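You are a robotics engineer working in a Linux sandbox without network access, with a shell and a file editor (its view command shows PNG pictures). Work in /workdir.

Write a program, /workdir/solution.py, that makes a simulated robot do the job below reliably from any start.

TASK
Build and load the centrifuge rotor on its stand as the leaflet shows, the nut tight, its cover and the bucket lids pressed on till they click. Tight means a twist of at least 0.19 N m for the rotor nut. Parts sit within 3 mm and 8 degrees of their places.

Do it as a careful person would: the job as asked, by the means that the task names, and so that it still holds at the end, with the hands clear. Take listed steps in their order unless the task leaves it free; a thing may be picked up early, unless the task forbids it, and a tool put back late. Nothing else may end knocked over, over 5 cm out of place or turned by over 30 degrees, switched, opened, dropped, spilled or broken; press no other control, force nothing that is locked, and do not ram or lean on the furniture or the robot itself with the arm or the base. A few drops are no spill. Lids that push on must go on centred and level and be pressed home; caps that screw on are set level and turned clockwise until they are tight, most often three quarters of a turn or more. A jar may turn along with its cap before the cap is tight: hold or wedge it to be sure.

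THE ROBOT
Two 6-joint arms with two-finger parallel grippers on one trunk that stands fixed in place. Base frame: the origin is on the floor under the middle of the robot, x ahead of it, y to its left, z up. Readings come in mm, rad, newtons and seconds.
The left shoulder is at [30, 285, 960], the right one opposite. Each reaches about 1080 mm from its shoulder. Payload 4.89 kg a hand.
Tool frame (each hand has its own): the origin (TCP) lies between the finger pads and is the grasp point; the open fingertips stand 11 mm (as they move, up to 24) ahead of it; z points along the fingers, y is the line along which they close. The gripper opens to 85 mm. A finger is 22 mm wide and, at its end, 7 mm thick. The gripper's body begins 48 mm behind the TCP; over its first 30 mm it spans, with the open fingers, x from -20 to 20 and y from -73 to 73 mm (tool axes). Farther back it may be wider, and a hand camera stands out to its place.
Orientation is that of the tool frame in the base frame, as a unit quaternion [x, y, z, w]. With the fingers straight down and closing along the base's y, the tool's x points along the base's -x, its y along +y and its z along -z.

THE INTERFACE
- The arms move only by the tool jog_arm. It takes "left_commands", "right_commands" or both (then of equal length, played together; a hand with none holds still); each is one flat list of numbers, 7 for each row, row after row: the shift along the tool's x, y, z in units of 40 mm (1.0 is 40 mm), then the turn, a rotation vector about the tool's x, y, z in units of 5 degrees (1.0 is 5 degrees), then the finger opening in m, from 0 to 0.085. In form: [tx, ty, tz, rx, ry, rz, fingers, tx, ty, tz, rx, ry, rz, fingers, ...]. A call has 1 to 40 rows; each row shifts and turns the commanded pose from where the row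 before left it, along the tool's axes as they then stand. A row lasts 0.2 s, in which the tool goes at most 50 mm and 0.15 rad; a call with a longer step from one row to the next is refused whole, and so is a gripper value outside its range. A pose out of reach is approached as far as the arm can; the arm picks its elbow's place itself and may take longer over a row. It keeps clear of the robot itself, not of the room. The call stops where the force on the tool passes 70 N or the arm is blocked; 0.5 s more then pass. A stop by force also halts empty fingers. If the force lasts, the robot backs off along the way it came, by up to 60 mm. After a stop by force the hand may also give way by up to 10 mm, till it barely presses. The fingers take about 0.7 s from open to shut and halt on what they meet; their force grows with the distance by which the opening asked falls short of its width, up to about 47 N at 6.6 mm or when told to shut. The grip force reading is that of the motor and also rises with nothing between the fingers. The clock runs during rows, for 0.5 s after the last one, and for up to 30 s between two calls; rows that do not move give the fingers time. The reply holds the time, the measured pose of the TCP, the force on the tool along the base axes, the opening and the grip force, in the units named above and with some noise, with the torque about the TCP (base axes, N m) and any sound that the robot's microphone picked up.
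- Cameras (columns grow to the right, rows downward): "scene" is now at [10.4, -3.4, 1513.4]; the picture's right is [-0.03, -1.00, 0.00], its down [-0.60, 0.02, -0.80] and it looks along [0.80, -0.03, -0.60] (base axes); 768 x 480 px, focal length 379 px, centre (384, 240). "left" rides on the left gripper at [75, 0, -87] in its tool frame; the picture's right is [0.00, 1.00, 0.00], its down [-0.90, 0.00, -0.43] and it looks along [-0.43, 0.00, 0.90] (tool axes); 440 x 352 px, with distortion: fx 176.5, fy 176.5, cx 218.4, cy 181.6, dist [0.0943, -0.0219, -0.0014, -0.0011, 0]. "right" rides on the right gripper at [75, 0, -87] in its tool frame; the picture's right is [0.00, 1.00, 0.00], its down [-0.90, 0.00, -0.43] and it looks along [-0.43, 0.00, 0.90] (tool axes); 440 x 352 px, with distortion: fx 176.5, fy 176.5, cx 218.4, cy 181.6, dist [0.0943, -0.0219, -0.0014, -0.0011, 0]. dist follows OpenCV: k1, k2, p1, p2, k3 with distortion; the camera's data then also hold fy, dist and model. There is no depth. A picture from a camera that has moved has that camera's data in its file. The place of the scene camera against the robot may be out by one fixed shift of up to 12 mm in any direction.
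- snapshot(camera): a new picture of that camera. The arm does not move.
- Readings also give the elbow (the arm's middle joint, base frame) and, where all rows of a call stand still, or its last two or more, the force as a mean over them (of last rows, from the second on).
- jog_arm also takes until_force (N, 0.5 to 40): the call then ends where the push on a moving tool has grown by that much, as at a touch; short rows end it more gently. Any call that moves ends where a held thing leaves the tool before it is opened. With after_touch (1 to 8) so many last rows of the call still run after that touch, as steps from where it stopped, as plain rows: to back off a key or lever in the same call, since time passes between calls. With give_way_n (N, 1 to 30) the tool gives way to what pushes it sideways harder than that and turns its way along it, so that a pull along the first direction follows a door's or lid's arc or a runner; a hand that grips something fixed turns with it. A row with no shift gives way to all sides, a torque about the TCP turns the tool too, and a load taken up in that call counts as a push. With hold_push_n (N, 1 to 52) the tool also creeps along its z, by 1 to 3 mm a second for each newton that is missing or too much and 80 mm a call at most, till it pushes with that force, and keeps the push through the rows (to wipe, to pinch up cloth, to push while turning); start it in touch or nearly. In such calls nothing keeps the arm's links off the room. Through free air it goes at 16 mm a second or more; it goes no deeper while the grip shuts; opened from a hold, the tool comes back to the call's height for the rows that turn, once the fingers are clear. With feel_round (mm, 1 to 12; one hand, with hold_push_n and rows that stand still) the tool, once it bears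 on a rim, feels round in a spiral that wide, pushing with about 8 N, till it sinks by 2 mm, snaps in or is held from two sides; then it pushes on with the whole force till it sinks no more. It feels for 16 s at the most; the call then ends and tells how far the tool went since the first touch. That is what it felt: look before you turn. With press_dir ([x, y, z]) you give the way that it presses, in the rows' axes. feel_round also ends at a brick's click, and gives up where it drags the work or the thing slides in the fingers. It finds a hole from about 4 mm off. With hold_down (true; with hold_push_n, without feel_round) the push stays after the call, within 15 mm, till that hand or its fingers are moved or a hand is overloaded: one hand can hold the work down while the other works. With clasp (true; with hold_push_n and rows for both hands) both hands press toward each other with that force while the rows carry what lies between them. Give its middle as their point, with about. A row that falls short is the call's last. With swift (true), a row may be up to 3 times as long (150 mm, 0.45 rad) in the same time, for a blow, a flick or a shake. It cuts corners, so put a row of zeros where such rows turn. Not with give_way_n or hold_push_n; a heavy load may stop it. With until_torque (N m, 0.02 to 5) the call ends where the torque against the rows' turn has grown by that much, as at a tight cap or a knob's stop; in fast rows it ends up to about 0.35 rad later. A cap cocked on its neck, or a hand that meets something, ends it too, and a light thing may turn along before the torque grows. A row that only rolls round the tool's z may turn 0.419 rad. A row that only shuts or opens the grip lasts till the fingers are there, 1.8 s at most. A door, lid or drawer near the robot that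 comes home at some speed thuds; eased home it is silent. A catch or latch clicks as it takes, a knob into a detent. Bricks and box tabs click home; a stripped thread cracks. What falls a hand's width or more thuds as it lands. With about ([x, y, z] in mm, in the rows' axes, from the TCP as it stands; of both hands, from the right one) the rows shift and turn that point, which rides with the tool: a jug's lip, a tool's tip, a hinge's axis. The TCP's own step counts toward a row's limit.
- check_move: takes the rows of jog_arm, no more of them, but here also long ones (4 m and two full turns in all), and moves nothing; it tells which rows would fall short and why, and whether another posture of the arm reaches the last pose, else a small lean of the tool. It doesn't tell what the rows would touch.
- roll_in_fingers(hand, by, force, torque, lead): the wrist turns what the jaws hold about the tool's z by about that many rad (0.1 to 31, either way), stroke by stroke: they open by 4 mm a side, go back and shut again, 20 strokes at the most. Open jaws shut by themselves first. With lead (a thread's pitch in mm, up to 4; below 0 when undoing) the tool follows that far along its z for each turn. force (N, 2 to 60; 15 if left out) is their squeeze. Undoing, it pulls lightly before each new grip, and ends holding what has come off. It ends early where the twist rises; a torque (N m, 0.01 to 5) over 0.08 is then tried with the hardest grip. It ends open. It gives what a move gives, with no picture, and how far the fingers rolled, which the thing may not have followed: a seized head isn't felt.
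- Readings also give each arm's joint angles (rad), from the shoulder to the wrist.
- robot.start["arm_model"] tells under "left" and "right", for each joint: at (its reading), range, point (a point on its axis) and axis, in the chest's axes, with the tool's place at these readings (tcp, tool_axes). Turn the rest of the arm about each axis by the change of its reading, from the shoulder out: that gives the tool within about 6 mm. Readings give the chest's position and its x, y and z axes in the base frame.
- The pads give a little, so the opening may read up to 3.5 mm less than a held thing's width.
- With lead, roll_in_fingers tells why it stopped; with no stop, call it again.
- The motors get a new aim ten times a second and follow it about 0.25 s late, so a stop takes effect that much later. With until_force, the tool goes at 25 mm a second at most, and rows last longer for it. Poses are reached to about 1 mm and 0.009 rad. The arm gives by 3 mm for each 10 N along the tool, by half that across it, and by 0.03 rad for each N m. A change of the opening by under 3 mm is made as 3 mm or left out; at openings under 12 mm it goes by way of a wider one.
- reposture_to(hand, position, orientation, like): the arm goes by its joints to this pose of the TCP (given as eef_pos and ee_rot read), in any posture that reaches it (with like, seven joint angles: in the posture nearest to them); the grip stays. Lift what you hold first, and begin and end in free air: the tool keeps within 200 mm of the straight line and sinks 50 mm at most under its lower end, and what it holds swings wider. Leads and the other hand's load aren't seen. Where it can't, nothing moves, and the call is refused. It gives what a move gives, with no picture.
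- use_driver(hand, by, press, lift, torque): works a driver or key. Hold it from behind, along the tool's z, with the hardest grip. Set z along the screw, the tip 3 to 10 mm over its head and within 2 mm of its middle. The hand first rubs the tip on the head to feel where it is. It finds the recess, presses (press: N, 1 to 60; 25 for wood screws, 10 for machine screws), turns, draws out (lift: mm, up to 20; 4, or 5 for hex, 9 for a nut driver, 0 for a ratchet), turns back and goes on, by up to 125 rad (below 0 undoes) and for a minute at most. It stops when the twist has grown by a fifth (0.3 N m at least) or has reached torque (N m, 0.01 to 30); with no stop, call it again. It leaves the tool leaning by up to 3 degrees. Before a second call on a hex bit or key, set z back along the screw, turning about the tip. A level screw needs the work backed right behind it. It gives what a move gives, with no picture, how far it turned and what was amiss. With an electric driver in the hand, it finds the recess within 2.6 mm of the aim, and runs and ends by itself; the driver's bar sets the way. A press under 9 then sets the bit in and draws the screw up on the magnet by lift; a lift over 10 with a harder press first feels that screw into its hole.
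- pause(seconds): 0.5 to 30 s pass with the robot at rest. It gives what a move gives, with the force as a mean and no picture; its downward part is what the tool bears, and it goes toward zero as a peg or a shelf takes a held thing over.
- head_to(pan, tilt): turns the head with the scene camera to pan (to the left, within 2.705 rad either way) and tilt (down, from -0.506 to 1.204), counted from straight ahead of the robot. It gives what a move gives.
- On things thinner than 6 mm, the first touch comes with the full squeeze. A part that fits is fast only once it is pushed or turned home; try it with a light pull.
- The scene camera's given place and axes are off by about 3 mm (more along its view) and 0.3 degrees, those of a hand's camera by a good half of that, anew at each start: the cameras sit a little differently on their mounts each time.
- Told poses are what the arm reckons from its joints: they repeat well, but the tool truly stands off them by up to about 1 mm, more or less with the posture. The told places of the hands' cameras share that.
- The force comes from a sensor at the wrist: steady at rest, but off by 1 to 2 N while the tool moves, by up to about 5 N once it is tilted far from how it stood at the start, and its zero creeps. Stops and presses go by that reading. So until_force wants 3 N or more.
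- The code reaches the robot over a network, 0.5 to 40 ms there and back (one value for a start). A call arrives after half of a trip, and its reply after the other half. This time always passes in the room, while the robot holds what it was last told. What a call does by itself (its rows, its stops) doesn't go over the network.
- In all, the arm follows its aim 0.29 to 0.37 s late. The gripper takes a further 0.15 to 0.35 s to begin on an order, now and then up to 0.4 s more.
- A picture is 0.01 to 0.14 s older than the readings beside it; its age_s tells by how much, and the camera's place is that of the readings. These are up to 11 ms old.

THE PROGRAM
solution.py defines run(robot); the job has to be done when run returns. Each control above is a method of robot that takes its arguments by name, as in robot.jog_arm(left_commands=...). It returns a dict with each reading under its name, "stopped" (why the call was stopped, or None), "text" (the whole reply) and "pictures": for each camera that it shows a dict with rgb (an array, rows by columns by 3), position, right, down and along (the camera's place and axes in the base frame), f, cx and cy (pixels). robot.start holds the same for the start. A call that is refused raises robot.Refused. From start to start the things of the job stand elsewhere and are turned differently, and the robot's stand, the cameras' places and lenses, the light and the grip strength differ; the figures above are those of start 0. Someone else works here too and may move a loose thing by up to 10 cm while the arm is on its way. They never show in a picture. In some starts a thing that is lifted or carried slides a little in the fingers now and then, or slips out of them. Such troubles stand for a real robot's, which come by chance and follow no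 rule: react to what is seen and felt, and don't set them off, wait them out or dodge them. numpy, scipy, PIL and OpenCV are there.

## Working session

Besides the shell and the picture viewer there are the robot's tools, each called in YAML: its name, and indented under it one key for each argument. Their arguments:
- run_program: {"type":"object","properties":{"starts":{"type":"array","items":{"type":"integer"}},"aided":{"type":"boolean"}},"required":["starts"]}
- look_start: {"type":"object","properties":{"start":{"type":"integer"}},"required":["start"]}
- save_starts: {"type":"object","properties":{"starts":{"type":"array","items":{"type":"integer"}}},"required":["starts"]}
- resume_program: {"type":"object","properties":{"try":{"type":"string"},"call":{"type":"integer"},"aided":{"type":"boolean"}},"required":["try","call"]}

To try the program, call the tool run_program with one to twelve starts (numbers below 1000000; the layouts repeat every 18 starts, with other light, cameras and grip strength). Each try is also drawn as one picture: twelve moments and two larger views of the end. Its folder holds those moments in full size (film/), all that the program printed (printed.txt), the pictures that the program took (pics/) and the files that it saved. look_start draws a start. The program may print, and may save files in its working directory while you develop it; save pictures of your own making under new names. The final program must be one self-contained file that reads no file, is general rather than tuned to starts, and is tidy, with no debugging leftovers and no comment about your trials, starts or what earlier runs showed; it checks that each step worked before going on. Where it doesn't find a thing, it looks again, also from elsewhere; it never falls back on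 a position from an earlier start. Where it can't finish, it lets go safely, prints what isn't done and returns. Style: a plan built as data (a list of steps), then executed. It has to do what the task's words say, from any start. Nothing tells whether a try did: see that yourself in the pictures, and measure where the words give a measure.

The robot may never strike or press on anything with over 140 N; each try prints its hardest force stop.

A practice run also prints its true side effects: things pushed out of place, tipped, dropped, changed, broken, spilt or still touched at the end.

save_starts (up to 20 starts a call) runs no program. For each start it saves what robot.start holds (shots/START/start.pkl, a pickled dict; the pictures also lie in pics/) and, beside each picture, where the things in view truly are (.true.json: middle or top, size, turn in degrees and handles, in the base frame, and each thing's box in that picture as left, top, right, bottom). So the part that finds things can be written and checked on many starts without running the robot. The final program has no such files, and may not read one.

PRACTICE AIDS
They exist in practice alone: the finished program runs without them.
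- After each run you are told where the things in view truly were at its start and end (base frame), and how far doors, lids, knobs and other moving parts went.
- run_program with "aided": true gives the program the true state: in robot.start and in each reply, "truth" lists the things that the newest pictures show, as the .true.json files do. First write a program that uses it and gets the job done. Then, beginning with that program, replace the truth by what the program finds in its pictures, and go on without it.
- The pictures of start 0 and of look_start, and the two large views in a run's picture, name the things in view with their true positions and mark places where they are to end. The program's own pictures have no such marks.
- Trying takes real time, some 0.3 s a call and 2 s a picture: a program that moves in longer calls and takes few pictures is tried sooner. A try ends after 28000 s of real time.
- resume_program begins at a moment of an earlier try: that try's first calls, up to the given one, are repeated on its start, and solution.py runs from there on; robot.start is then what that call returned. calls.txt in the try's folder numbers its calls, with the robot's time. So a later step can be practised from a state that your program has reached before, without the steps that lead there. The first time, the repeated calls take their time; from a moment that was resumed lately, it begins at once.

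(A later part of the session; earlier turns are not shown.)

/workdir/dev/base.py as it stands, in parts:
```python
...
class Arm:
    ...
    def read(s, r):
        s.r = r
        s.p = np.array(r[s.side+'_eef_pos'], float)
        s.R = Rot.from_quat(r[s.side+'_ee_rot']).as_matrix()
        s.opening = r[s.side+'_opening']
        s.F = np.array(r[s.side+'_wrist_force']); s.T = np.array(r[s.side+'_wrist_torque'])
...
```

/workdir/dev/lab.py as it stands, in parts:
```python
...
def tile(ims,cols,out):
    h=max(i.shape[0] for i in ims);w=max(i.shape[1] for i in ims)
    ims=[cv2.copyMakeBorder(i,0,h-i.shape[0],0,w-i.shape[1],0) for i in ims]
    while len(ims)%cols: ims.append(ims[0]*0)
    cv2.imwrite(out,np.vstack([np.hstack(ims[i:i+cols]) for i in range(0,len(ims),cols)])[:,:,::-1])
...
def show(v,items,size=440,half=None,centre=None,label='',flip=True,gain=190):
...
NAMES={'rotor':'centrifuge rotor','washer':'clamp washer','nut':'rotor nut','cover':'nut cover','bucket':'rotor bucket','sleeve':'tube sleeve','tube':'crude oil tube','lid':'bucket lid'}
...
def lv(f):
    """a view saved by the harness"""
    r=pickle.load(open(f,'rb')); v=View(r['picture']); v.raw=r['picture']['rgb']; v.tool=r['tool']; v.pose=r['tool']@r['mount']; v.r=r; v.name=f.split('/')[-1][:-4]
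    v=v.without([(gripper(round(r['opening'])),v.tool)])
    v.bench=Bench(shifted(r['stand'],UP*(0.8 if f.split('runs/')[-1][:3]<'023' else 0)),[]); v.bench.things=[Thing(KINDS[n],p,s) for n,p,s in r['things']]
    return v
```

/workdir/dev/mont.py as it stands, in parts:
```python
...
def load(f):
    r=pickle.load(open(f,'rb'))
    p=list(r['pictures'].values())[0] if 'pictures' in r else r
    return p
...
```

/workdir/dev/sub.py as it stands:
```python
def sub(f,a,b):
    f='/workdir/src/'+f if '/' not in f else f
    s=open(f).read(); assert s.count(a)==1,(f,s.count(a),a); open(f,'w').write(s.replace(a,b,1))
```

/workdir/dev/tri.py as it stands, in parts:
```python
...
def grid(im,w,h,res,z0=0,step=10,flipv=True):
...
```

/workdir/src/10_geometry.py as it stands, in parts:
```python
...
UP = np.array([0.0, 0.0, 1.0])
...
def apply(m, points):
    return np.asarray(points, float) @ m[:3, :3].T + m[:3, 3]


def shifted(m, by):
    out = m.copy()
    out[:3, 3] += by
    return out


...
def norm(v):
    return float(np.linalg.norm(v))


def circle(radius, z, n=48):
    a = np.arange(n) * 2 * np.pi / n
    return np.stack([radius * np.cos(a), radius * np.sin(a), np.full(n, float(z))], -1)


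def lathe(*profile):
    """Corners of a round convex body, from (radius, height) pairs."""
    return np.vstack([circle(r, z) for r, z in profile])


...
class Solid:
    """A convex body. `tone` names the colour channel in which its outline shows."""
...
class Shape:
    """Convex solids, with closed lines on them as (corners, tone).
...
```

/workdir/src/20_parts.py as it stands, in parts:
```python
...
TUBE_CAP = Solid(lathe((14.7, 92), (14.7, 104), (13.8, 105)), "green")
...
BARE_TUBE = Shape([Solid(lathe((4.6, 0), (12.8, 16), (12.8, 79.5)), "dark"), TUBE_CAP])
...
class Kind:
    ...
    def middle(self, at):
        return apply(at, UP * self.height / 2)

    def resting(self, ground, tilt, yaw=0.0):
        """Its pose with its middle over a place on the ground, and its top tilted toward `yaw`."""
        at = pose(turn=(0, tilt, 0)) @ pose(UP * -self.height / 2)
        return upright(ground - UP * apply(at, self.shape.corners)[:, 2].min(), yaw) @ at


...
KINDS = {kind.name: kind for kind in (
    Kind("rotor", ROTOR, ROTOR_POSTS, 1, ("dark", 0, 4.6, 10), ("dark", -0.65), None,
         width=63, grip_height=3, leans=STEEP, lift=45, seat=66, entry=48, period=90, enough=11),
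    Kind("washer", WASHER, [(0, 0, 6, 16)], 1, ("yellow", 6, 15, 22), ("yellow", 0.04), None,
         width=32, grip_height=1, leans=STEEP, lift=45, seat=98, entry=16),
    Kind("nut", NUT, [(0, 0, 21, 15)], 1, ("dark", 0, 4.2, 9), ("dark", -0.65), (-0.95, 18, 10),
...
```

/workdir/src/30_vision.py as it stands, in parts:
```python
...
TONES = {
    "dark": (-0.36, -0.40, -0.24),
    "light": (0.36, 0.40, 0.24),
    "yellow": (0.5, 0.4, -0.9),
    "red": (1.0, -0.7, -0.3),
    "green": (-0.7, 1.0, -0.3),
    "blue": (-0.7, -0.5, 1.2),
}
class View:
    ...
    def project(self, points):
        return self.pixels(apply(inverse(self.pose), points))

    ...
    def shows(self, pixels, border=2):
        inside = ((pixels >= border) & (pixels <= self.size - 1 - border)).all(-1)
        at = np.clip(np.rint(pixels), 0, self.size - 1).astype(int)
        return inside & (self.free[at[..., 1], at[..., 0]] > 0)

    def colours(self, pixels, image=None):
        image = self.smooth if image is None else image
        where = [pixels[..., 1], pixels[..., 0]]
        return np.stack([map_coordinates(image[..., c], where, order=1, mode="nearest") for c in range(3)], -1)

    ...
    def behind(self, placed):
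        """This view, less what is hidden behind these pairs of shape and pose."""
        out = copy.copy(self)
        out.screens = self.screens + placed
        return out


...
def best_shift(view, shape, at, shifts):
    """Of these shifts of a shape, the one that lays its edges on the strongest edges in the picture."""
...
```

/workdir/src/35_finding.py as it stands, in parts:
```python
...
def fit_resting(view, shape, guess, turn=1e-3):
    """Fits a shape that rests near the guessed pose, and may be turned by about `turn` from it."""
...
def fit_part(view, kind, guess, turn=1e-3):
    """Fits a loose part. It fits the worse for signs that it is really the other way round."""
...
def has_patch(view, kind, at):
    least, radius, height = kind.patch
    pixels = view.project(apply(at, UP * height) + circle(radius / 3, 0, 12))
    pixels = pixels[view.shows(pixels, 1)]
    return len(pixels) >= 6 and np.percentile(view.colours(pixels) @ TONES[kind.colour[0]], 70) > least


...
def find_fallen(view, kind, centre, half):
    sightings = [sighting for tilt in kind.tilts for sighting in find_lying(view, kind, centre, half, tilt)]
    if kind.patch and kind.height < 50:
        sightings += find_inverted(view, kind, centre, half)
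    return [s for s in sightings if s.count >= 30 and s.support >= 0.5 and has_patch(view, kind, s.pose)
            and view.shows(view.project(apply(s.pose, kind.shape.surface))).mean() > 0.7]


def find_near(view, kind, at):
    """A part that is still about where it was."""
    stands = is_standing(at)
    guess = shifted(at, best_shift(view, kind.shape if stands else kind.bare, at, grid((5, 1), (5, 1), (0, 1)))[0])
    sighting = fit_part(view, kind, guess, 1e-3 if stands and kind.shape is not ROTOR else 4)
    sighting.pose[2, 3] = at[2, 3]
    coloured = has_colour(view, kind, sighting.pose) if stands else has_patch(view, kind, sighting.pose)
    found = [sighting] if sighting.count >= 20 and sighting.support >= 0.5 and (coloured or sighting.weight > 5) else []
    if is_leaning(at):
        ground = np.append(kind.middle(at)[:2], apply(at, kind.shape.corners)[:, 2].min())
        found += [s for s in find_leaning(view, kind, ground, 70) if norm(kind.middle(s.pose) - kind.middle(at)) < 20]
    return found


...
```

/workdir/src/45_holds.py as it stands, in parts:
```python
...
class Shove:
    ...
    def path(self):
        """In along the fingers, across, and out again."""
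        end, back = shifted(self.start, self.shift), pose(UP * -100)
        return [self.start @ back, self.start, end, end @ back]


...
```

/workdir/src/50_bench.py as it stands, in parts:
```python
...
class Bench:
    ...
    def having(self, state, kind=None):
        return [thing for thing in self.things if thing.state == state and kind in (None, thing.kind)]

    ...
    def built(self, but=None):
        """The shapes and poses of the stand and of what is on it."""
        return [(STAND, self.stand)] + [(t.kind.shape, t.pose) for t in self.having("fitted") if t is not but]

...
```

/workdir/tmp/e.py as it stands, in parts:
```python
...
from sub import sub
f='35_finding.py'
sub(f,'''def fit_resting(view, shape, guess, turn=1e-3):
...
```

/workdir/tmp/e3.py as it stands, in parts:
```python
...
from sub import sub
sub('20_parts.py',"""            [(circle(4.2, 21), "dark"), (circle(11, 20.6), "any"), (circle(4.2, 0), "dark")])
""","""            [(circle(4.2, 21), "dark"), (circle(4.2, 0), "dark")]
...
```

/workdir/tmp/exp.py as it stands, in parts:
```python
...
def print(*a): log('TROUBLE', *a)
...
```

```bash
cd /workdir && awk -F'[][ ]' '$2>=485' runs/040_start47/log.txt | grep -v 'jog_arm . [0-9]* {} .*| *$\|  look \|seen \[\]\|seen \[(.lid' | cut -c1-230 | head -70
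cat > tmp/t1.py <<'E'
import sys; sys.path.insert(0,'/workdir/dev')
from lab import *
ims=[]
for run,c in (('040_start42',343),('040_start42',392),('040_start47',529)):
    v=lv('/workdir/runs/%s/v%04d.pkl'%(run,c)); B=v.bench
    upon=v.behind(B.built())
    for t in B.having('loose',KINDS['tube']):
        if t.stands: continue
        kind=t.kind; at=t.pose
        guess = shifted(at, best_shift(upon, kind.bare, at, grid((5, 1), (5, 1), (0, 1)))[0])
        s=fit_part(upon,kind,guess,4)
        px = v.project(apply(s.pose, UP * 100) + circle(5, 0, 12))
        print(run,c,t.middle,s.support,s.count,s.weight,has_patch(upon,kind,s.pose), v.shows(px,1).sum(), np.percentile(v.colours(px)@TONES['green'],70))
        ims.append(show(upon,[(kind.bare,s.pose)],label='%s %d'%(run,c)))
tile(ims,3,'/workdir/tmp/a.png')
E
python3 tmp/t1.py
```

```text
[485 1420s] DROPPED tube R 6 [  1.98 -65.96 235.76]
[485 1420s] TROUBLE tube for fork 3: it has slipped out of the fingers
[486 1422s]     pause l 0 {'seconds': 1} [ 823.5  -15.9 1136.2] F [-0.4  1.4  1.6] T [-0.22  0.03 -0.01] o 0.00 | 
[488 1425s] LANDED tube [120.0, -728.0, 14.0] 89 -67.00
[488 1425s]  sight [-0.3  -0.65 -2.23] sup 0.00 rotor [0.2] ('tube', array([  1.88, -66.1 ,  27.  ]), 'true-est [64.9  66.79  1.29] dyaw 0.0 tilt 0')
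[496 1455s]  seen [('tube', [985.1, 144.4], 89, 0.8, 4.1, '[-1.13  0.58 -0.77] dyaw 0.0 tilt 89')]
[502 1486s]  seen [('tube', [985.0, 145.0], 89, 0.81, 4.3, '[-0.98  0.01 -0.86] dyaw 0.0 tilt 89')]
[525 1556s]  seen [('tube', [942.9, -680.4], 89, 0.91, 5.5, '[-2.91  2.44 -0.86] dyaw 0.0 tilt 89')]
[525 1556s]  SURVEY [('l', [985.0, 145.0], 89, 0.81, 4.3), ('l', [943.0, -680.0], 89, 0.91, 5.5)] missing False
[525 1556s]  choose right tube at [ 943. -680.  915.] tilt 89: h17 l21 -> [ 610. -473.  914.] tilt 89 h-45 l21 merit 27.3
[527 1564s]  seen [('tube', [941.1, -679.6], 89, 0.84, 6.3, '[-1.07  1.55 -0.86] dyaw 0.0 tilt 89')]
[527 1564s]  studied loose [ 941. -680.  915.] 89 0.84 true-est [-1.07  1.55 -0.86] dyaw 0.0 tilt 89
[527 1564s]  choose right tube at [ 941. -680.  915.] tilt 89: h17 l21 -> [ 610. -473.  914.] tilt 89 h-45 l21 merit 26.7
[529 1572s] TROUBLE tube for fork 3: the tube is not where it was
[529 1572s]  choose None
[532 1587s]  seen [('tube', [985.3, 145.5], 89, 0.8, 5.7, '[-1.32 -0.46 -0.86] dyaw 0.0 tilt 89')]
[532 1587s]  studied loose [985. 145. 915.] 89 0.80 true-est [-1.32 -0.46 -0.86] dyaw 0.0 tilt 89
[532 1587s]  choose None
[532 1587s]  choose SHOVE tube [164.  96.  14.] 89 ('left', np.False_, -60, 30, array([  -0., -130.,    0.]))
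[534 1599s]     jog_arm l 27 {'until_force': 4} [985.6 217.7 937.9] F [-0.3  1.9  2.4] T [-0.14  0.1  -0.04] o 0.00 | 
[535 1607s]     jog_arm l 35 {'until_force': 10} [984.7  86.2 939.9] F [-1.1  2.7  4.5] T [-0.14  0.11 -0.09] o 0.00 | 
[538 1613s] LANDED tube [190.0, 36.0, 14.0] 89 -12.00
[538 1613s]  seen [('tube', [1008.8, 84.4], 89, 0.56, 1.7, '[ 1.21  1.63 -0.86] dyaw 0.0 tilt 89')]
[540 1620s]  seen [('tube', [1009.2, 77.8], 89, 0.67, 2.3, '[ 0.8   8.22 -0.87] dyaw 0.0 tilt 89')]
[547 1643s]  seen [('tube', [1013.1, 86.5], 89, 0.88, 3.7, '[-3.11 -0.53 -0.93] dyaw 0.0 tilt 89')]
[549 1648s]  seen [('tube', [1012.1, 86.6], 89, 0.9, 3.9, '[-2.08 -0.6  -0.89] dyaw 0.0 tilt 89')]
[569 1709s]  seen [('tube', [943.1, -680.5], 89, 0.89, 5.3, '[-3.15  2.46 -0.84] dyaw 0.0 tilt 89')]
[569 1709s]  SURVEY [('l', [1012.0, 87.0], 89, 0.9, 3.9), ('l', [943.0, -680.0], 89, 0.89, 5.3)] missing False
[569 1709s]  choose right tube at [ 943. -680.  915.] tilt 89: h17 l21 -> [ 610. -473.  914.] tilt 89 h-45 l21 merit 21.1
[571 1717s]  seen [('tube', [940.9, -679.5], 89, 0.82, 6.0, '[-0.87  1.49 -0.84] dyaw 0.0 tilt 89')]
[571 1717s]  studied loose [ 941. -679.  915.] 89 0.82 true-est [-0.87  1.49 -0.84] dyaw 0.0 tilt 89
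[571 1717s]  choose right tube at [ 941. -679.  915.] tilt 89: h18 l21 -> [ 610. -473.  914.] tilt 89 h-45 l21 merit 20.5
[573 1725s] TROUBLE tube for fork 3: the tube is not where it was
[573 1725s]  choose None
[576 1740s]  seen [('tube', [1010.5, 85.9], 89, 0.87, 5.3, '[-0.51  0.15 -0.89] dyaw 0.0 tilt 89')]
[576 1740s]  studied loose [1011.   86.  915.] 89 0.87 true-est [-0.51  0.15 -0.89] dyaw 0.0 tilt 89
[576 1740s]  choose None
[576 1740s]  choose SHOVE tube [189.  36.  14.] 89 ('right', np.True_, -120, 60, array([-31., -74.,   0.]))
[580 1767s]     jog_arm r 28 {'until_force': 4} [998.3  61.5 955.2] F [ 0.4  0.3 -2.1] T [ 0.23 -0.1   0.04] o 0.00 | 
[581 1768s]     jog_arm r 7 {'until_force': 3} [998.4  60.1 951. ] F [-0.2  0.6 -1.5] T [ 0.18 -0.14 -0.05] o 0.00 | stopped in row 6 (right hand): the force on the tool changed by as much as was asked
[582 1777s]     jog_arm r 40 {'hold_push_n': 3, 'press_dir': [-0.86, -0.0, 0.5]} [969.5 -13.6 950.7] F [0.2 2.6 2.6] T [ 0.29 -0.15 -0.06] o 0.00 | 
[586 1792s] LANDED tube [157.0, -44.0, 14.0] 89 -12.00
[586 1792s]  seen [('tube', [979.8, 6.5], 89, 0.86, 4.1, '[-2.82 -0.48 -0.84] dyaw 0.0 tilt 89')]
[588 1798s]  seen [('tube', [979.9, 7.4], 89, 0.77, 3.7, '[-2.89 -1.36 -0.77] dyaw 0.0 tilt 89')]
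[597 1828s]  seen [('tube', [979.9, 7.4], 89, 0.77, 3.7, '[-2.89 -1.36 -0.77] dyaw 0.0 tilt 89')]
[599 1834s]  seen [('tube', [979.9, 7.4], 89, 0.77, 3.7, '[-2.89 -1.36 -0.77] dyaw 0.0 tilt 89')]
[606 1856s]  seen [('tube', [943.5, -680.8], 89, 0.91, 5.5, '[-3.48  2.78 -0.83] dyaw 0.0 tilt 89')]
[606 1856s]  SURVEY [('l', [980.0, 7.0], 89, 0.77, 3.7), ('l', [943.0, -681.0], 89, 0.91, 5.5)] missing False
[606 1856s]  choose right tube at [980.   7. 915.] tilt 89: h-102 l55 -> [ 857. -318.  914.] tilt 89 h90 l55 merit 8.1
[609 1870s]  seen [('tube', [977.8, 7.5], 89, 0.93, 4.5, '[-0.82 -1.49 -0.77] dyaw 0.0 tilt 89')]
[609 1870s]  studied loose [978.   7. 915.] 89 0.93 true-est [-0.82 -1.49 -0.77] dyaw 0.0 tilt 89
[609 1870s]  choose right tube at [978.   7. 915.] tilt 89: h-101 l49 -> [ 857. -318.  914.] tilt 89 h90 l49 merit 9.4
[612 1888s]  seen [('tube', [977.6, 5.9], 89, 0.86, 5.6, '[-0.6   0.06 -0.77] dyaw 0.0 tilt 89')]
[612 1888s] TROUBLE tube for fork 3: there is no room for the fingers beside the tube
[612 1888s]  choose right tube at [978.   6. 915.] tilt 89: h-101 l55 -> [ 857. -318.  914.] tilt 89 h90 l55 merit 3.1
[614 1891s]  seen [('tube', [977.9, 6.1], 89, 0.88, 5.7, '[-0.89 -0.1  -0.77] dyaw 0.0 tilt 89')]
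[616 1896s]     jog_arm r 13 {'until_force': 8} [966.5 -50.6 937.2] F [-0.1 -0.6 -2.9] T [ 0.4  -0.05  0.01] o 44.40 | stopped in row 10 (right hand): the force on the tool changed by as much as was asked
[617 1898s] TROUBLE tube for fork 3: the fingers met something beside the tube
[617 1898s]  choose right tube at [978.   6. 915.] tilt 89: h-101 l55 -> [ 857. -318.  914.] tilt 89 h90 l55 merit -2.7
[617 1898s]  choose SHOVE tube [156. -44.  14.] 89 ('right', np.True_, 30, 30, array([ -50., -120.,    0.]))
[618 1905s]     jog_arm r 40 {} [ 820.7 -100.3 1045.9] F [-0.2 -1.8 -2.7] T [ 0.38  0.06 -0.07] o 0.00 | right hand out of reach, approached as far as the arm can: row 19 (row 19: joint 3 at its end (1 is at the shoulder); short b
[619 1908s] TROUBLE tube for fork 3: the right arm did not get where it was sent
[619 1908s]  choose right tube at [978.   6. 915.] tilt 89: h-101 l55 -> [ 857. -318.  914.] tilt 89 h90 l55 merit -2.7
[619 1908s]  choose SHOVE tube [156. -44.  14.] 89 ('right', np.True_, 30, 30, array([ -50., -120.,    0.]))
[621 1922s]     jog_arm r 28 {'until_force': 4} [973.   -8.3 959.8] F [-0.3  0.7 -1.6] T [-0.02 -0.13 -0.04] o 0.00 | 
[622 1924s]     jog_arm r 7 {'until_force': 3} [971.9  -8.2 955.6] F [ 0.4  1.2 -0.6] T [-0.02 -0.04 -0.03] o 0.00 | stopped in row 6 (right hand): the force on the tool changed by as much as was asked
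[623 1933s]     jog_arm r 40 {'hold_push_n': 3, 'press_dir': [0.5, -0.0, 0.87]} [940.5 -81.8 955.2] F [0.7 2.8 3.3] T [-0.03 -0.1  -0.06] o 0.00 | 
[624 1938s]     jog_arm r 25 {'hold_push_n': 3, 'press_dir': [0.5, -0.0, 0.87]} [ 920.7 -126.9  955.3] F [0.5 3.  3. ] T [-0.02 -0.14 -0.07] o 0.00 | 
[627 1944s] LANDED tube [106.0, -163.0, 14.0] 89 -12.00
[627 1944s]  seen [('tube', [928.3, -112.5], 89, 0.91, 6.3, '[-2.3  -0.48 -0.77] dyaw 0.0 tilt 89')]
040_start42 343 [848.93 148.6  913.98] 0.41975308641975306 162 0.8878118474897763 True 12 0.4936922425031663
040_start42 343 [989.07 224.2  913.89] 0.6666666666666666 78 2.796724274337152 True 12 0.49735037237405777
040_start42 392 [1001.5   191.74  913.98] 0.6413043478260869 92 2.7940931483648015 True 12 0.4326992574334145
040_start42 392 [848.27 149.62 913.94] 0.422360248447205 161 0.9181486232685527 True 12 0.49918624222278596
040_start47 529 [984.98 144.99 914.86] 0.0 0 -0.0 False 0 -0.0006979581713676249
040_start47 529 [ 941.07 -679.55  914.86] 0.8144329896907216 97 4.574134473926954 False 12 0.01313146591186526
```

View /workdir/tmp/a.png

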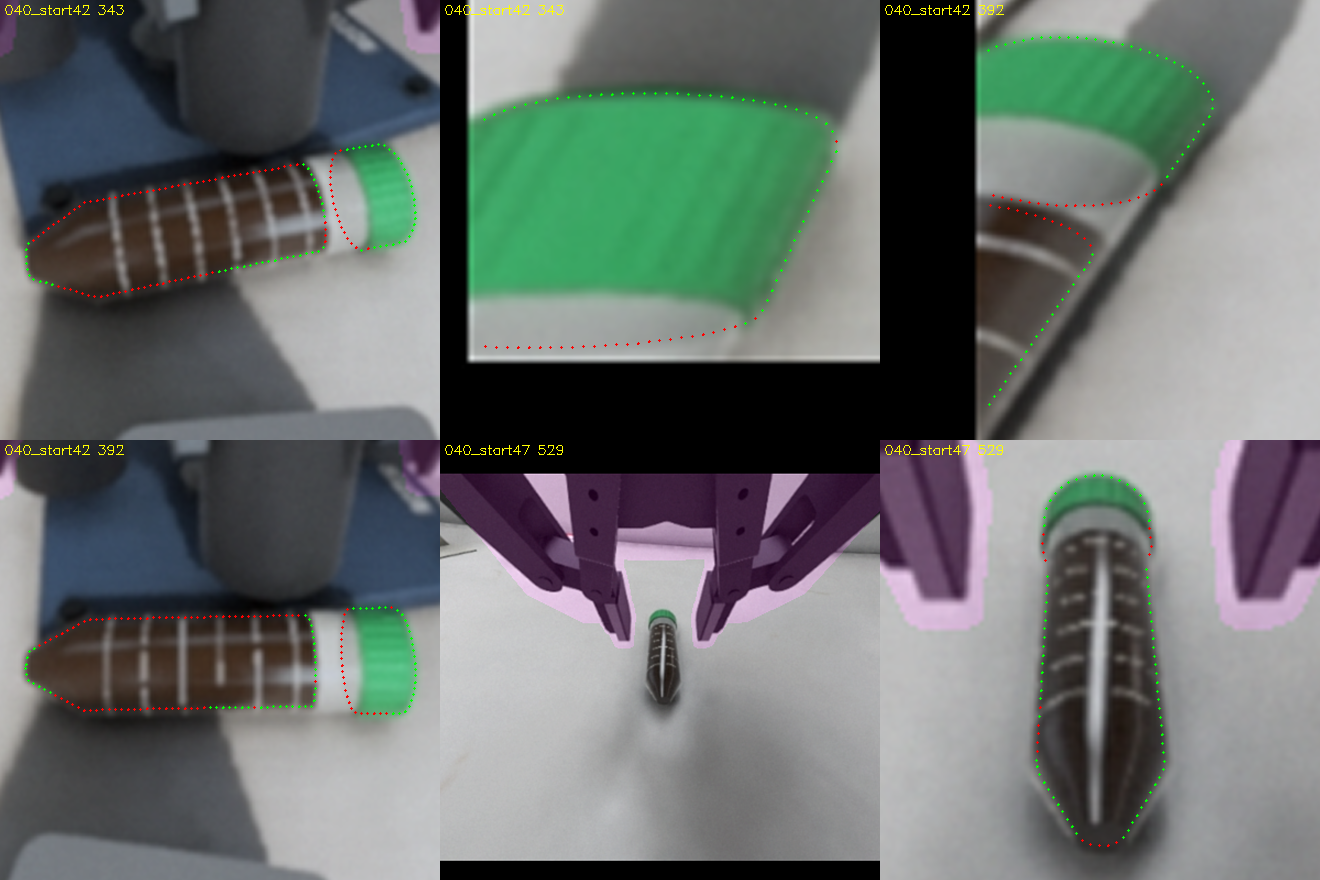

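```bash
cd /workdir && cat dev/slips.py; for r in 026 027 029 030 032; do python3 dev/slips.py $r; done 2>&1 | cut -c1-200 | head -70
cat > tmp/t2.py <<'E'
import sys; sys.path.insert(0,'/workdir/dev')
from lab import *
import multiprocessing as mp
files=sorted(glob.glob('/workdir/runs/0[23][0-9]_*/v*.pkl')+glob.glob('/workdir/runs/040_*/v*.pkl'))
def scan(f):
    try: r=pickle.load(open(f,'rb'))
    except Exception: return []
    if 'picture' not in r or not r.get('truth'): return []
    return [(f,t['name'],t['centre'],t['tilt'],t['yaw']) for t in r['truth'] if t['name'] in NAMES.values() and t['tilt']>8 and r['load'] is None]
with mp.Pool(8) as p: L=[x for l in p.map(scan,files,50) for x in l]
pickle.dump(L,open('/workdir/tmp/fallen.pkl','wb'))
print(len(files),Counter((x[1],round(x[3],-1)) for x in L))
E
nproc; python3 tmp/t2.py
```

```text
"""slips.py runprefix... : each natural slip, where the hand was, and where the part was next taken from"""
import glob,re,sys
for pre in sys.argv[1:]:
  for d in sorted(glob.glob('/workdir/runs/%s*'%pre)):
    L=open(d+'/log.txt').read().splitlines()
    for i,l in enumerate(L):
        if 'TROUBLE' in l and 'slipped' in l:
            m=re.search(r'\{.*?\} \[([^]]*)\]',L[i-1]); p=[round(float(x)) for x in m.group(1).split()] if m else None
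            nxt=next((x for x in L[i:] if 'SURVEY' in x),''); 
            S=re.findall(r"\('l', \[([^]]*)\], (\d+)",nxt)
            print(d[14:],l[:l.index(']')+1],l.split('TROUBLE ')[1].split(':')[0],'hand',p and [p[0]-820,p[1]-50,p[2]-900],'loose',[(round(float(a.split(',')[0])-820),round(float(a.split(',')[1])-50),int(t)) for a,t in S if int(t) or len(S)==1],nxt[-14:])
026_start14 [50 125s] washer hand [1, 2, 153] loose [(-3, -85, 0)]  missing False
026_start6 [151 502s] bucket for fork 3 hand [49, -328, 137] loose []  missing False
026_start8 [170 545s] bucket for fork 2 hand [36, -201, 200] loose [(118, -355, 90)]  missing False
026_start8 [219 708s] bucket for fork 2 hand [-144, 172, 111] loose [(-108, 194, 90)]  missing False
027_start10 [169 458s] bucket for fork 1 hand [122, -154, 164] loose [(73, -119, 90), (156, -222, 90)]  missing False
027_start10 [213 606s] bucket for fork 1 hand [145, -207, 93] loose [(166, -223, 90)]  missing False
027_start10 [472 1402s] tube for fork 0 hand [104, 174, 203] loose []  missing False
027_start9 [34 91s] rotor hand [-121, 264, 150] loose [(-135, 294, 0)]  missing False
027_start9 [135 330s] bucket for fork 0 hand [59, -176, 171] loose [(121, -130, 90)]  missing False
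029_start14 [122 416s] bucket for fork 0 hand [152, -233, 109] loose []  missing False
029_start15 [51 119s] washer hand [-98, 52, 114] loose [(-145, 98, 0)]  missing False
029_start2 [70 153s] nut hand [-70, 2, 130] loose [(-105, -74, 121)]  missing False
029_start2 [319 916s] tube for fork 0 hand [66, 57, 218] loose []  missing False
029_start8 [128 437s] bucket for fork 0 hand [38, -117, 179] loose [(70, -116, 90)]  missing False
029_start9 [136 461s] bucket for fork 0 hand [62, -103, 170] loose [(123, -142, 90)]  missing False
030_start18 [70 150s] nut hand None loose [(-24, 114, 90)]  missing False
030_start18 [88 206s] nut hand [-22, 118, 121] loose [(216, -44, 90)]  missing False
030_start18 [193 709s] cover hand None loose [(-38, -37, 0)]  missing False
030_start18 [238 797s] bucket for fork 0 hand None loose [(47, -70, 90)]  missing False
030_start18 [305 977s] bucket for fork 1 hand None loose [(-115, 291, 90)]  missing False
030_start18 [371 1180s] bucket for fork 3 hand None loose [(53, -132, 90)]  missing False
030_start18 [440 1370s] bucket for fork 2 hand None loose [(130, -271, 90)]  missing False
030_start18 [514 1571s] sleeve for fork 0 hand None loose []  missing False
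030_start18 [549 1651s] sleeve for fork 1 hand None loose [(-96, -162, 86), (88, -343, 86)]  missing False
030_start18 [620 1823s] sleeve for fork 3 hand None loose [(88, -342, 86), (-27, -123, 86)]  missing False
030_start18 [689 1981s] sleeve for fork 2 hand None loose [(-145, -18, 86)]  missing False
030_start18 [740 2098s] tube for fork 0 hand None loose [(-79, 132, 89)]  missing False
030_start18 [780 2187s] tube for fork 1 hand None loose [(81, 129, 89)]  missing False
030_start18 [837 2340s] tube for fork 3 hand None loose [(183, 143, 89)]  missing False
030_start18 [854 2372s] tube for fork 3 hand [28, 361, 170] loose [(183, 143, 89)]  missing False
030_start19 [77 164s] nut hand None loose [(-49, 6, 0)]  missing False
030_start20 [66 165s] washer hand None loose [(-45, 89, 0)]  missing False
030_start20 [106 267s] nut hand None loose [(-57, -43, 180)]  missing False
030_start20 [253 1057s] cover hand None loose [(-99, -10, 0)]  missing False
030_start21 [54 125s] washer hand None loose [(-111, 69, 0)]  missing False
030_start21 [88 181s] nut hand None loose [(-125, 169, 180)]  missing False
030_start21 [197 636s] cover hand None loose [] ] missing True
030_start22 [74 162s] nut hand None loose [(-121, -54, 90)]  missing False
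030_start22 [164 662s] cover hand None loose [] ] missing True
030_start23 [187 558s] sleeve for fork 0 hand None loose [(15, -194, 180)]  missing False
030_start23 [241 689s] sleeve for fork 1 hand None loose [] ] missing True
030_start23 [358 1013s] sleeve for fork 3 hand None loose [(-54, -444, 0)] ] missing True
030_start24 [117 419s] bucket for fork 0 hand None loose [] ] missing True
030_start24 [206 748s] bucket for fork 1 hand None loose [(-22, -122, 90), (-35, -27, 90)]  missing False
030_start24 [308 1141s] bucket for fork 3 hand None loose [(121, -207, 90), (22, -35, 90)]  missing False
030_start25 [318 840s] tube for fork 2 hand None loose [(-121, 136, 89)]  missing False
030_start25 [370 964s] lid for fork 0 hand None loose [(-52, -152, 180)]  missing False
030_start25 [424 1104s] lid for fork 1 hand None loose [(-128, -158, 90)]  missing False
030_start25 [531 1408s] lid for fork 3 hand None loose [(-138, -294, 180)]  missing False
030_start25 [582 1532s] lid for fork 2 hand None loose [(-137, -79, 90)]  missing False
032_start28 [151 489s] bucket for fork 3 hand [64, -278, 109] loose []  missing False
032_start28 [183 569s] bucket for fork 2 hand [23, -263, 108] loose [(43, -286, 90)]  missing False
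032_start30 [300 794s] tube for fork 3 hand [35, 273, 170] loose []  missing False
032_start31 [160 506s] bucket for fork 3 hand [10, -89, 189] loose [(120, -133, 90)]  missing False
032_start33 [314 851s] tube for fork 2 hand [0, 220, 170] loose [(-80, 120, 89)]  missing False
032_start33 [345 941s] tube for fork 2 hand [-100, -36, 147] loose [(-115, -51, 89)]  missing False
032_start34 [152 481s] bucket for fork 3 hand [64, -159, 140] loose []  missing False
032_start35 [68 148s] nut hand [-127, 35, 110] loose [(-131, 31, 0)]  missing False
032_start37 [140 452s] bucket for fork 1 hand [-1, 67, 134] loose []  missing False
032_start37 [714 1366s] bucket for fork 1 hand [47, -40, 207] loose []  missing False
032_start37 [875 1680s] bucket for fork 1 hand [76, -306, 109] loose []  missing False
2
8318 Counter({('crude oil tube', 90): 1498, ('rotor bucket', 90): 1124, ('tube sleeve', 90): 763, ('rotor nut', 90): 417, ('nut cover', 90): 386, ('clamp washer', 180): 343, ('nut cover', 180): 328, ('rotor nut', 120): 255, ('clamp washer', 160): 235, ('rotor bucket', 20): 172, ('tube sleeve', 70): 141, ('nut cover', 160): 92, ('clamp washer', 20): 73, ('rotor bucket', 60): 53, ('rotor nut', 180): 33, ('crude oil tube', 20): 32, ('tube sleeve', 30): 24, ('tube sleeve', 180): 15, ('rotor bucket', 100): 14, ('rotor bucket', 80): 13, ('crude oil tube', 80): 8, ('crude oil tube', 30): 4, ('rotor bucket', 70): 2})
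```

```bash
cd /workdir && cat > tmp/t3.py <<'E'
import sys; sys.path.insert(0,'/workdir/dev')
from lab import *
import multiprocessing as mp, random
L=[x for x in pickle.load(open('/workdir/tmp/fallen.pkl','rb')) if x[1]=='crude oil tube' and 85<x[3]<95 and x[2][2]>900 and x[0].split('runs/')[1][:3]>='023']
K=KINDS['tube']
NECK=Solid(lathe((13.8,79.5),(13.8,92)))
oil=lambda r,t: Solid(lathe((4.6+r-12.8, 0), (r, 16), (r, 79.5)), t)
VAR={'now':BARE_TUBE,'neck':Shape([oil(12.8,'dark'),NECK,TUBE_CAP]),'any':Shape([oil(12.8,'any'),NECK,TUBE_CAP]),
     'any13.3':Shape([oil(13.3,'any'),NECK,TUBE_CAP]),'dark13.3':Shape([oil(13.3,'dark'),NECK,TUBE_CAP]),'dark12.3':Shape([oil(12.3,'dark'),NECK,TUBE_CAP])}
def one(x):
    f,_,c,tilt,yaw=x
    v=lv(f); c=np.array(c,float)
    if norm(c-v.eye)>330: return None
    v=v.behind(v.bench.built())
    tries=[]
    for dy in (0,90,180,270):
        at=K.resting(np.r_[c[:2],v.bench.stand[2,3]],89,yaw+dy)
        if v.shows(v.project(apply(at,K.shape.surface))).mean()<0.8: return None
    best=None
    for y in range(0,360,6):
        at=K.resting(np.r_[c[:2],v.bench.stand[2,3]],89,y)
        s=best_shift(v,BARE_TUBE,at,grid((2,2),(2,2),(0,1)))
        if best is None or s[1]>best[0]: best=(s[1],shifted(at,s[0]))
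    out={}
    for n,S in VAR.items():
        s=fit_resting(v,S,best[1],4)
        off=fit_resting(v,S,shifted(best[1],best[1][:3,1]*45*[1,1,0]),4)
        out[n]=(s.support,s.count,s.weight,norm((K.middle(s.pose)-c)[:2]),off.support)
    return f,c,norm(c-v.eye),out
random.seed(1); random.shuffle(L)
with mp.Pool(2) as p: R=[r for r in p.map(one,L,20) if r]
pickle.dump(R,open('/workdir/tmp/t3.pkl','wb'))
print(len(R))
for n in VAR:
    A=np.array([r[3][n] for r in R]); print(n.ljust(9),'sup',np.percentile(A[:,0],[2,5,10,25,50]),'w',np.percentile(A[:,2],[2,5,10,25,50]),'err',np.percentile(A[:,3],[50,90,97]),'off',np.percentile(A[:,4],[50,90,99]))
E
time python3 tmp/t3.py
```

```text
245
now       sup [0.   0.   0.   0.46 0.76] w [-0.86 -0.75 -0.35  0.76  4.  ] err [1.64 3.47 5.27] off [0.02 0.16 0.33]
neck      sup [0.   0.   0.   0.46 0.8 ] w [-0.86 -0.7  -0.17  0.78  4.27] err [1.61 3.28 5.59] off [0.02 0.17 0.33]
any       sup [0.   0.   0.   0.56 0.81] w [-0.87 -0.78 -0.06  1.71  4.46] err [1.66 3.42 5.35] off [0.11 0.33 0.49]
any13.3   sup [0.   0.   0.   0.55 0.69] w [-0.86 -0.61  0.    1.55  3.42] err [1.8  3.6  5.55] off [0.12 0.34 0.48]
dark13.3  sup [0.   0.   0.   0.46 0.66] w [-0.86 -0.64 -0.06  0.92  2.95] err [1.81 3.63 5.74] off [0.02 0.17 0.37]
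dark12.3  sup [0.   0.   0.   0.49 0.73] w [-0.86 -0.78 -0.35  1.13  3.77] err [1.37 2.93 4.45] off [0.01 0.18 0.33]
real	1m0.463s
user	1m55.968s
sys	0m1.522s
```

```bash
cd /workdir && cat > tmp/t4.py <<'E'
import pickle,numpy as np
np.set_printoptions(suppress=True,precision=2,linewidth=170)
R=[r for r in pickle.load(open('/workdir/tmp/t3.pkl','rb')) if r[3]['neck'][1]>=50]
print(len(R))
for n in R[0][3]:
    A=np.array([r[3][n] for r in R]); print(n.ljust(9),'sup',np.percentile(A[:,0],[2,5,10,25,50]),'w',np.percentile(A[:,2],[2,5,10,25,50]),'err',np.percentile(A[:,3],[50,90,97]),'off',np.percentile(A[:,4],[50,90,99]), (A[:,0]<.5).sum(),(A[:,2]<3).sum())
for r in sorted(R,key=lambda r:r[3]['now'][0])[:30]: print(r[0][14:],r[1]-[820,50,900],round(r[2]),[round(r[3][n][0],2) for n in r[3]],r[3]['neck'][1])
E
python3 tmp/t4.py
```

```text
198
now       sup [0.32 0.37 0.46 0.67 0.79] w [-0.43  0.15  1.1   3.21  4.48] err [1.47 2.9  3.74] off [0.   0.14 0.23] 29 43
neck      sup [0.34 0.4  0.48 0.72 0.85] w [-0.1   0.43  1.43  3.43  4.75] err [1.45 2.7  3.59] off [0.   0.15 0.23] 21 40
any       sup [0.4  0.46 0.59 0.74 0.86] w [0.51 0.89 2.09 3.55 4.87] err [1.43 2.68 3.55] off [0.11 0.33 0.5 ] 14 32
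any13.3   sup [0.39 0.46 0.55 0.64 0.73] w [0.52 0.88 1.96 2.82 3.87] err [1.59 2.93 4.33] off [0.11 0.33 0.49] 15 58
dark13.3  sup [0.36 0.41 0.48 0.59 0.7 ] w [0.1  0.49 1.16 2.33 3.63] err [1.66 2.96 4.45] off [0.   0.14 0.23] 22 78
dark12.3  sup [0.32 0.39 0.51 0.64 0.79] w [-0.21  0.51  1.57  2.96  4.29] err [1.19 2.31 3.13] off [0.   0.14 0.22] 20 52
040_start47/v0631.pkl [ 120. -728.   14.] 186 [0.26, 0.27, 0.28, 0.32, 0.27, 0.23] 71
040_start42/v0343.pkl [ 28. 100.  14.] 164 [0.3, 0.33, 0.41, 0.4, 0.36, 0.35] 150
040_start42/v0450.pkl [ 28. 100.  14.] 163 [0.31, 0.34, 0.35, 0.38, 0.34, 0.39] 150
040_start42/v0438.pkl [ 28. 100.  14.] 164 [0.31, 0.34, 0.49, 0.41, 0.35, 0.39] 149
040_start42/v0578.pkl [ 28. 100.  14.] 165 [0.32, 0.35, 0.39, 0.42, 0.38, 0.41] 148
027_start13/v0936.pkl [81. 35. 24.] 313 [0.33, 0.33, 0.42, 0.48, 0.44, 0.32] 51
040_start42/v0532.pkl [ 28. 100.  14.] 164 [0.34, 0.37, 0.4, 0.39, 0.37, 0.35] 148
040_start42/v0490.pkl [ 28. 100.  14.] 164 [0.35, 0.38, 0.41, 0.39, 0.37, 0.42] 149
040_start42/v0498.pkl [ 28. 100.  14.] 320 [0.35, 0.43, 0.6, 0.61, 0.41, 0.41] 70
040_start42/v0456.pkl [ 28. 100.  14.] 319 [0.37, 0.4, 0.61, 0.67, 0.4, 0.38] 70
040_start42/v0402.pkl [ 28. 100.  14.] 319 [0.37, 0.41, 0.5, 0.59, 0.41, 0.39] 70
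040_start42/v0544.pkl [ 28. 100.  14.] 319 [0.37, 0.41, 0.53, 0.58, 0.42, 0.41] 70
027_start13/v0888.pkl [81. 35. 24.] 312 [0.38, 0.35, 0.46, 0.45, 0.36, 0.3] 55
040_start42/v0354.pkl [ 28. 100.  14.] 319 [0.38, 0.41, 0.6, 0.63, 0.42, 0.43] 70
027_start13/v1014.pkl [81. 35. 24.] 313 [0.41, 0.42, 0.32, 0.37, 0.42, 0.28] 55
040_start42/v0392.pkl [ 28. 100.  14.] 164 [0.41, 0.46, 0.62, 0.74, 0.44, 0.49] 145
040_start42/v0386.pkl [ 28. 100.  14.] 163 [0.42, 0.46, 0.53, 0.72, 0.46, 0.39] 148
027_start13/v0966.pkl [81. 35. 24.] 313 [0.42, 0.45, 0.45, 0.39, 0.5, 0.32] 55
027_start10/v0500.pkl [175. 190.  14.] 283 [0.44, 0.44, 0.46, 0.46, 0.44, 0.49] 70
023_start3/v0605.pkl [-176.  421.   14.] 307 [0.46, 0.51, 0.49, 0.53, 0.49, 0.53] 89
027_start13/v0805.pkl [81. 35. 24.] 308 [0.46, 0.4, 0.55, 0.59, 0.56, 0.49] 91
023_start3/v0392.pkl [-176.  421.   14.] 306 [0.46, 0.51, 0.56, 0.51, 0.51, 0.52] 90
023_start3/v0354.pkl [-176.  421.   14.] 306 [0.46, 0.51, 0.55, 0.57, 0.53, 0.52] 90
040_start42/v0496.pkl [ 28. 100.  14.] 284 [0.47, 0.51, 0.62, 0.66, 0.53, 0.53] 116
040_start42/v0352.pkl [ 28. 100.  14.] 284 [0.47, 0.49, 0.62, 0.67, 0.49, 0.52] 116
040_start42/v0542.pkl [ 28. 100.  14.] 284 [0.48, 0.51, 0.66, 0.67, 0.52, 0.55] 116
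040_start42/v0454.pkl [ 28. 100.  14.] 284 [0.48, 0.51, 0.6, 0.62, 0.52, 0.52] 116
040_start42/v0400.pkl [ 28. 100.  14.] 284 [0.49, 0.52, 0.62, 0.64, 0.53, 0.56] 116
040_start42/v0341.pkl [ 28. 100.  14.] 284 [0.5, 0.53, 0.67, 0.7, 0.5, 0.55] 116
040_start42/v0281.pkl [ 29. 100.  14.] 284 [0.5, 0.53, 0.62, 0.63, 0.53, 0.56] 116
```

```bash
cd /workdir && python3 - <<'E'
s=open('tmp/t3.py').read()
a=s.index("VAR={"); b=s.index("def one")
s=s[:a]+"""TONES['b1']=(0.3,-0.3,-0.9); TONES['b2']=(0.6,-0.4,-0.9); TONES['b3']=(0,-0.3,-0.7); TONES['b4']=(0.9,-0.4,-1.0)
VAR={'now':BARE_TUBE,'neck':Shape([oil(12.8,'dark'),NECK,TUBE_CAP]),**{t:Shape([oil(12.8,t),NECK,TUBE_CAP]) for t in ('b1','b2','b3','b4')},'b2_13.1':Shape([oil(13.1,'b2'),NECK,TUBE_CAP])}
"""+s[b:]
open('tmp/t3.py','w').write(s)
E
python3 tmp/t3.py >/dev/null; python3 tmp/t4.py | head -26
```

```text
198
now       sup [0.32 0.37 0.46 0.67 0.79] w [-0.43  0.15  1.1   3.21  4.48] err [1.47 2.9  3.74] off [0.   0.14 0.23] 29 43
neck      sup [0.34 0.4  0.48 0.72 0.85] w [-0.1   0.43  1.43  3.43  4.75] err [1.45 2.7  3.59] off [0.   0.15 0.23] 21 40
b1        sup [0.39 0.47 0.56 0.73 0.85] w [0.34 1.02 2.2  3.45 4.71] err [1.39 2.68 3.71] off [0.   0.13 0.2 ] 14 39
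b2        sup [0.42 0.5  0.59 0.73 0.85] w [0.62 1.39 2.35 3.48 4.78] err [1.38 2.76 4.21] off [0.   0.12 0.25] 10 34
b3        sup [0.35 0.4  0.52 0.72 0.85] w [0.04 0.47 1.63 3.49 4.72] err [1.45 2.68 3.68] off [0.   0.14 0.23] 18 40
b4        sup [0.41 0.54 0.6  0.73 0.83] w [0.42 1.6  2.39 3.62 4.72] err [1.36 2.77 4.39] off [0.   0.11 0.29] 9 31
b2_13.1   sup [0.45 0.49 0.53 0.64 0.78] w [0.94 1.39 1.83 2.75 4.24] err [1.47 2.68 4.73] off [0.   0.12 0.25] 11 54
040_start47/v0631.pkl [ 120. -728.   14.] 186 [0.26, 0.27, 0.3, 0.24, 0.25, 0.2, 0.23] 71
040_start42/v0343.pkl [ 28. 100.  14.] 164 [0.3, 0.33, 0.56, 0.58, 0.35, 0.67, 0.52] 150
040_start42/v0450.pkl [ 28. 100.  14.] 163 [0.31, 0.34, 0.55, 0.61, 0.36, 0.66, 0.5] 150
040_start42/v0438.pkl [ 28. 100.  14.] 164 [0.31, 0.34, 0.55, 0.62, 0.34, 0.68, 0.52] 149
040_start42/v0578.pkl [ 28. 100.  14.] 165 [0.32, 0.35, 0.49, 0.54, 0.38, 0.58, 0.53] 148
027_start13/v0936.pkl [81. 35. 24.] 313 [0.33, 0.33, 0.31, 0.29, 0.31, 0.25, 0.37] 51
040_start42/v0532.pkl [ 28. 100.  14.] 164 [0.34, 0.37, 0.38, 0.62, 0.38, 0.69, 0.46] 148
040_start42/v0490.pkl [ 28. 100.  14.] 164 [0.35, 0.38, 0.39, 0.55, 0.39, 0.74, 0.52] 149
040_start42/v0498.pkl [ 28. 100.  14.] 320 [0.35, 0.43, 0.56, 0.56, 0.47, 0.64, 0.55] 70
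040_start42/v0456.pkl [ 28. 100.  14.] 319 [0.37, 0.4, 0.47, 0.47, 0.41, 0.54, 0.46] 70
040_start42/v0402.pkl [ 28. 100.  14.] 319 [0.37, 0.41, 0.51, 0.56, 0.46, 0.59, 0.52] 70
040_start42/v0544.pkl [ 28. 100.  14.] 319 [0.37, 0.41, 0.47, 0.54, 0.46, 0.61, 0.49] 70
027_start13/v0888.pkl [81. 35. 24.] 312 [0.38, 0.35, 0.33, 0.33, 0.35, 0.31, 0.36] 55
040_start42/v0354.pkl [ 28. 100.  14.] 319 [0.38, 0.41, 0.47, 0.49, 0.46, 0.54, 0.49] 70
027_start13/v1014.pkl [81. 35. 24.] 313 [0.41, 0.42, 0.39, 0.38, 0.39, 0.41, 0.43] 55
040_start42/v0392.pkl [ 28. 100.  14.] 164 [0.41, 0.46, 0.56, 0.59, 0.52, 0.6, 0.52] 145
040_start42/v0386.pkl [ 28. 100.  14.] 163 [0.42, 0.46, 0.6, 0.62, 0.55, 0.74, 0.6] 148
027_start13/v0966.pkl [81. 35. 24.] 313 [0.42, 0.45, 0.45, 0.45, 0.45, 0.45, 0.49] 55
```

```bash
cd /workdir && cp -r src old/src9_same_as_8 && rm -r old/src9_same_as_8 && cat dev/sub.py && python3 - <<'E'
import sys; sys.path.insert(0,'dev')
from sub import sub
sub('20_parts','''BARE_TUBE = Shape([Solid(lathe((4.6, 0), (12.8, 16), (12.8, 79.5)), "dark"), TUBE_CAP])''',
'''BARE_TUBE = Shape([Solid(lathe((4.6, 0), (12.8, 16), (12.8, 79.5)), "brown"),
                   Solid(lathe((13.8, 79.5), (13.8, 92))), TUBE_CAP])''') if False else None
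E
```

```text
def sub(f,a,b):
    f='/workdir/src/'+f if '/' not in f else f
    s=open(f).read(); assert s.count(a)==1,(f,s.count(a),a); open(f,'w').write(s.replace(a,b,1))
```

```bash
cd /workdir && python3 - <<'E'
import sys; sys.path.insert(0,'dev')
from sub import sub
sub('20_parts.py','''BARE_TUBE = Shape([Solid(lathe((4.6, 0), (12.8, 16), (12.8, 79.5)), "dark"), TUBE_CAP])''',
'''BARE_TUBE = Shape([Solid(lathe((4.6, 0), (12.8, 16), (12.8, 79.5)), "brown"),
                   Solid(lathe((13.8, 79.5), (13.8, 92))), TUBE_CAP])''')
sub('30_vision.py','''    "green": (-0.7, 1.0, -0.3),
''','''    "brown": (0.85, -0.4, -1.0),
    "green": (-0.7, 1.0, -0.3),
''')
sub('35_finding.py','sighting.weight > 5)','sighting.weight > 4)')
E
cat > tmp/t5.py <<'E'
import sys; sys.path.insert(0,'/workdir/dev')
import lab
from lab import *
import multiprocessing as mp
R=[r for r in pickle.load(open('/workdir/tmp/t3.pkl','rb')) if r[3]['neck'][1]>=50]
K=KINDS['tube']
OLD=Shape([Solid(lathe((4.6, 0), (12.8, 16), (12.8, 79.5)), "dark"), TUBE_CAP]); NEW=BARE_TUBE
def one(r):
    f,c=r[:2]; v=lv(f); B=v.bench; out=[]
    T=[t for t in v.r['truth'] if t['name']=='crude oil tube']
    for S in (OLD,NEW):
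        lab.BARE_TUBE=S
        v2=v.behind(B.built())
        S_=find_fallen(v2,K,np.r_[c[:2],B.stand[2,3]],130)
        good=[s for s in S_ if norm((K.middle(s.pose)-c)[:2])<6]
        bad=[s for s in S_ if min(norm((K.middle(s.pose)-t['centre'])[:2]) for t in T if t['tilt']>60)>=6]
        out.append((max([s.weight for s in good],default=-9),max([s.weight for s in bad],default=-9)))
    return f,c,out
with mp.Pool(2) as p: O=p.map(one,R,5)
for k in (0,1):
    A=np.array([o[2][k] for o in O]); print('found',(A[:,0]>-9).sum(),'sure',(A[:,0]>=3).sum(),'bad',(A[:,1]>-9).sum(),'badsure',(A[:,1]>=3).sum(),'bad wins',(A[:,1]>A[:,0]).sum())
for o in O:
    if o[2][1][1]>o[2][1][0] or o[2][1][0]<o[2][0][0]-1: print(o[0][14:],o[1]-[820,50,900],np.round(o[2],1).tolist())
E
time python3 tmp/t5.py
```

```text
found 143 sure 134 bad 12 badsure 0 bad wins 4
found 165 sure 154 bad 5 badsure 0 bad wins 1
040_start47/v0576.pkl [190.  36.  14.] [[5.3, -9.0], [4.0, -9.0]]
040_start42/v0578.pkl [116.  41.  14.] [[-9.0, -9.0], [-9.0, 1.5]]
real	2m50.103s
user	5m36.843s
sys	0m0.369s
```

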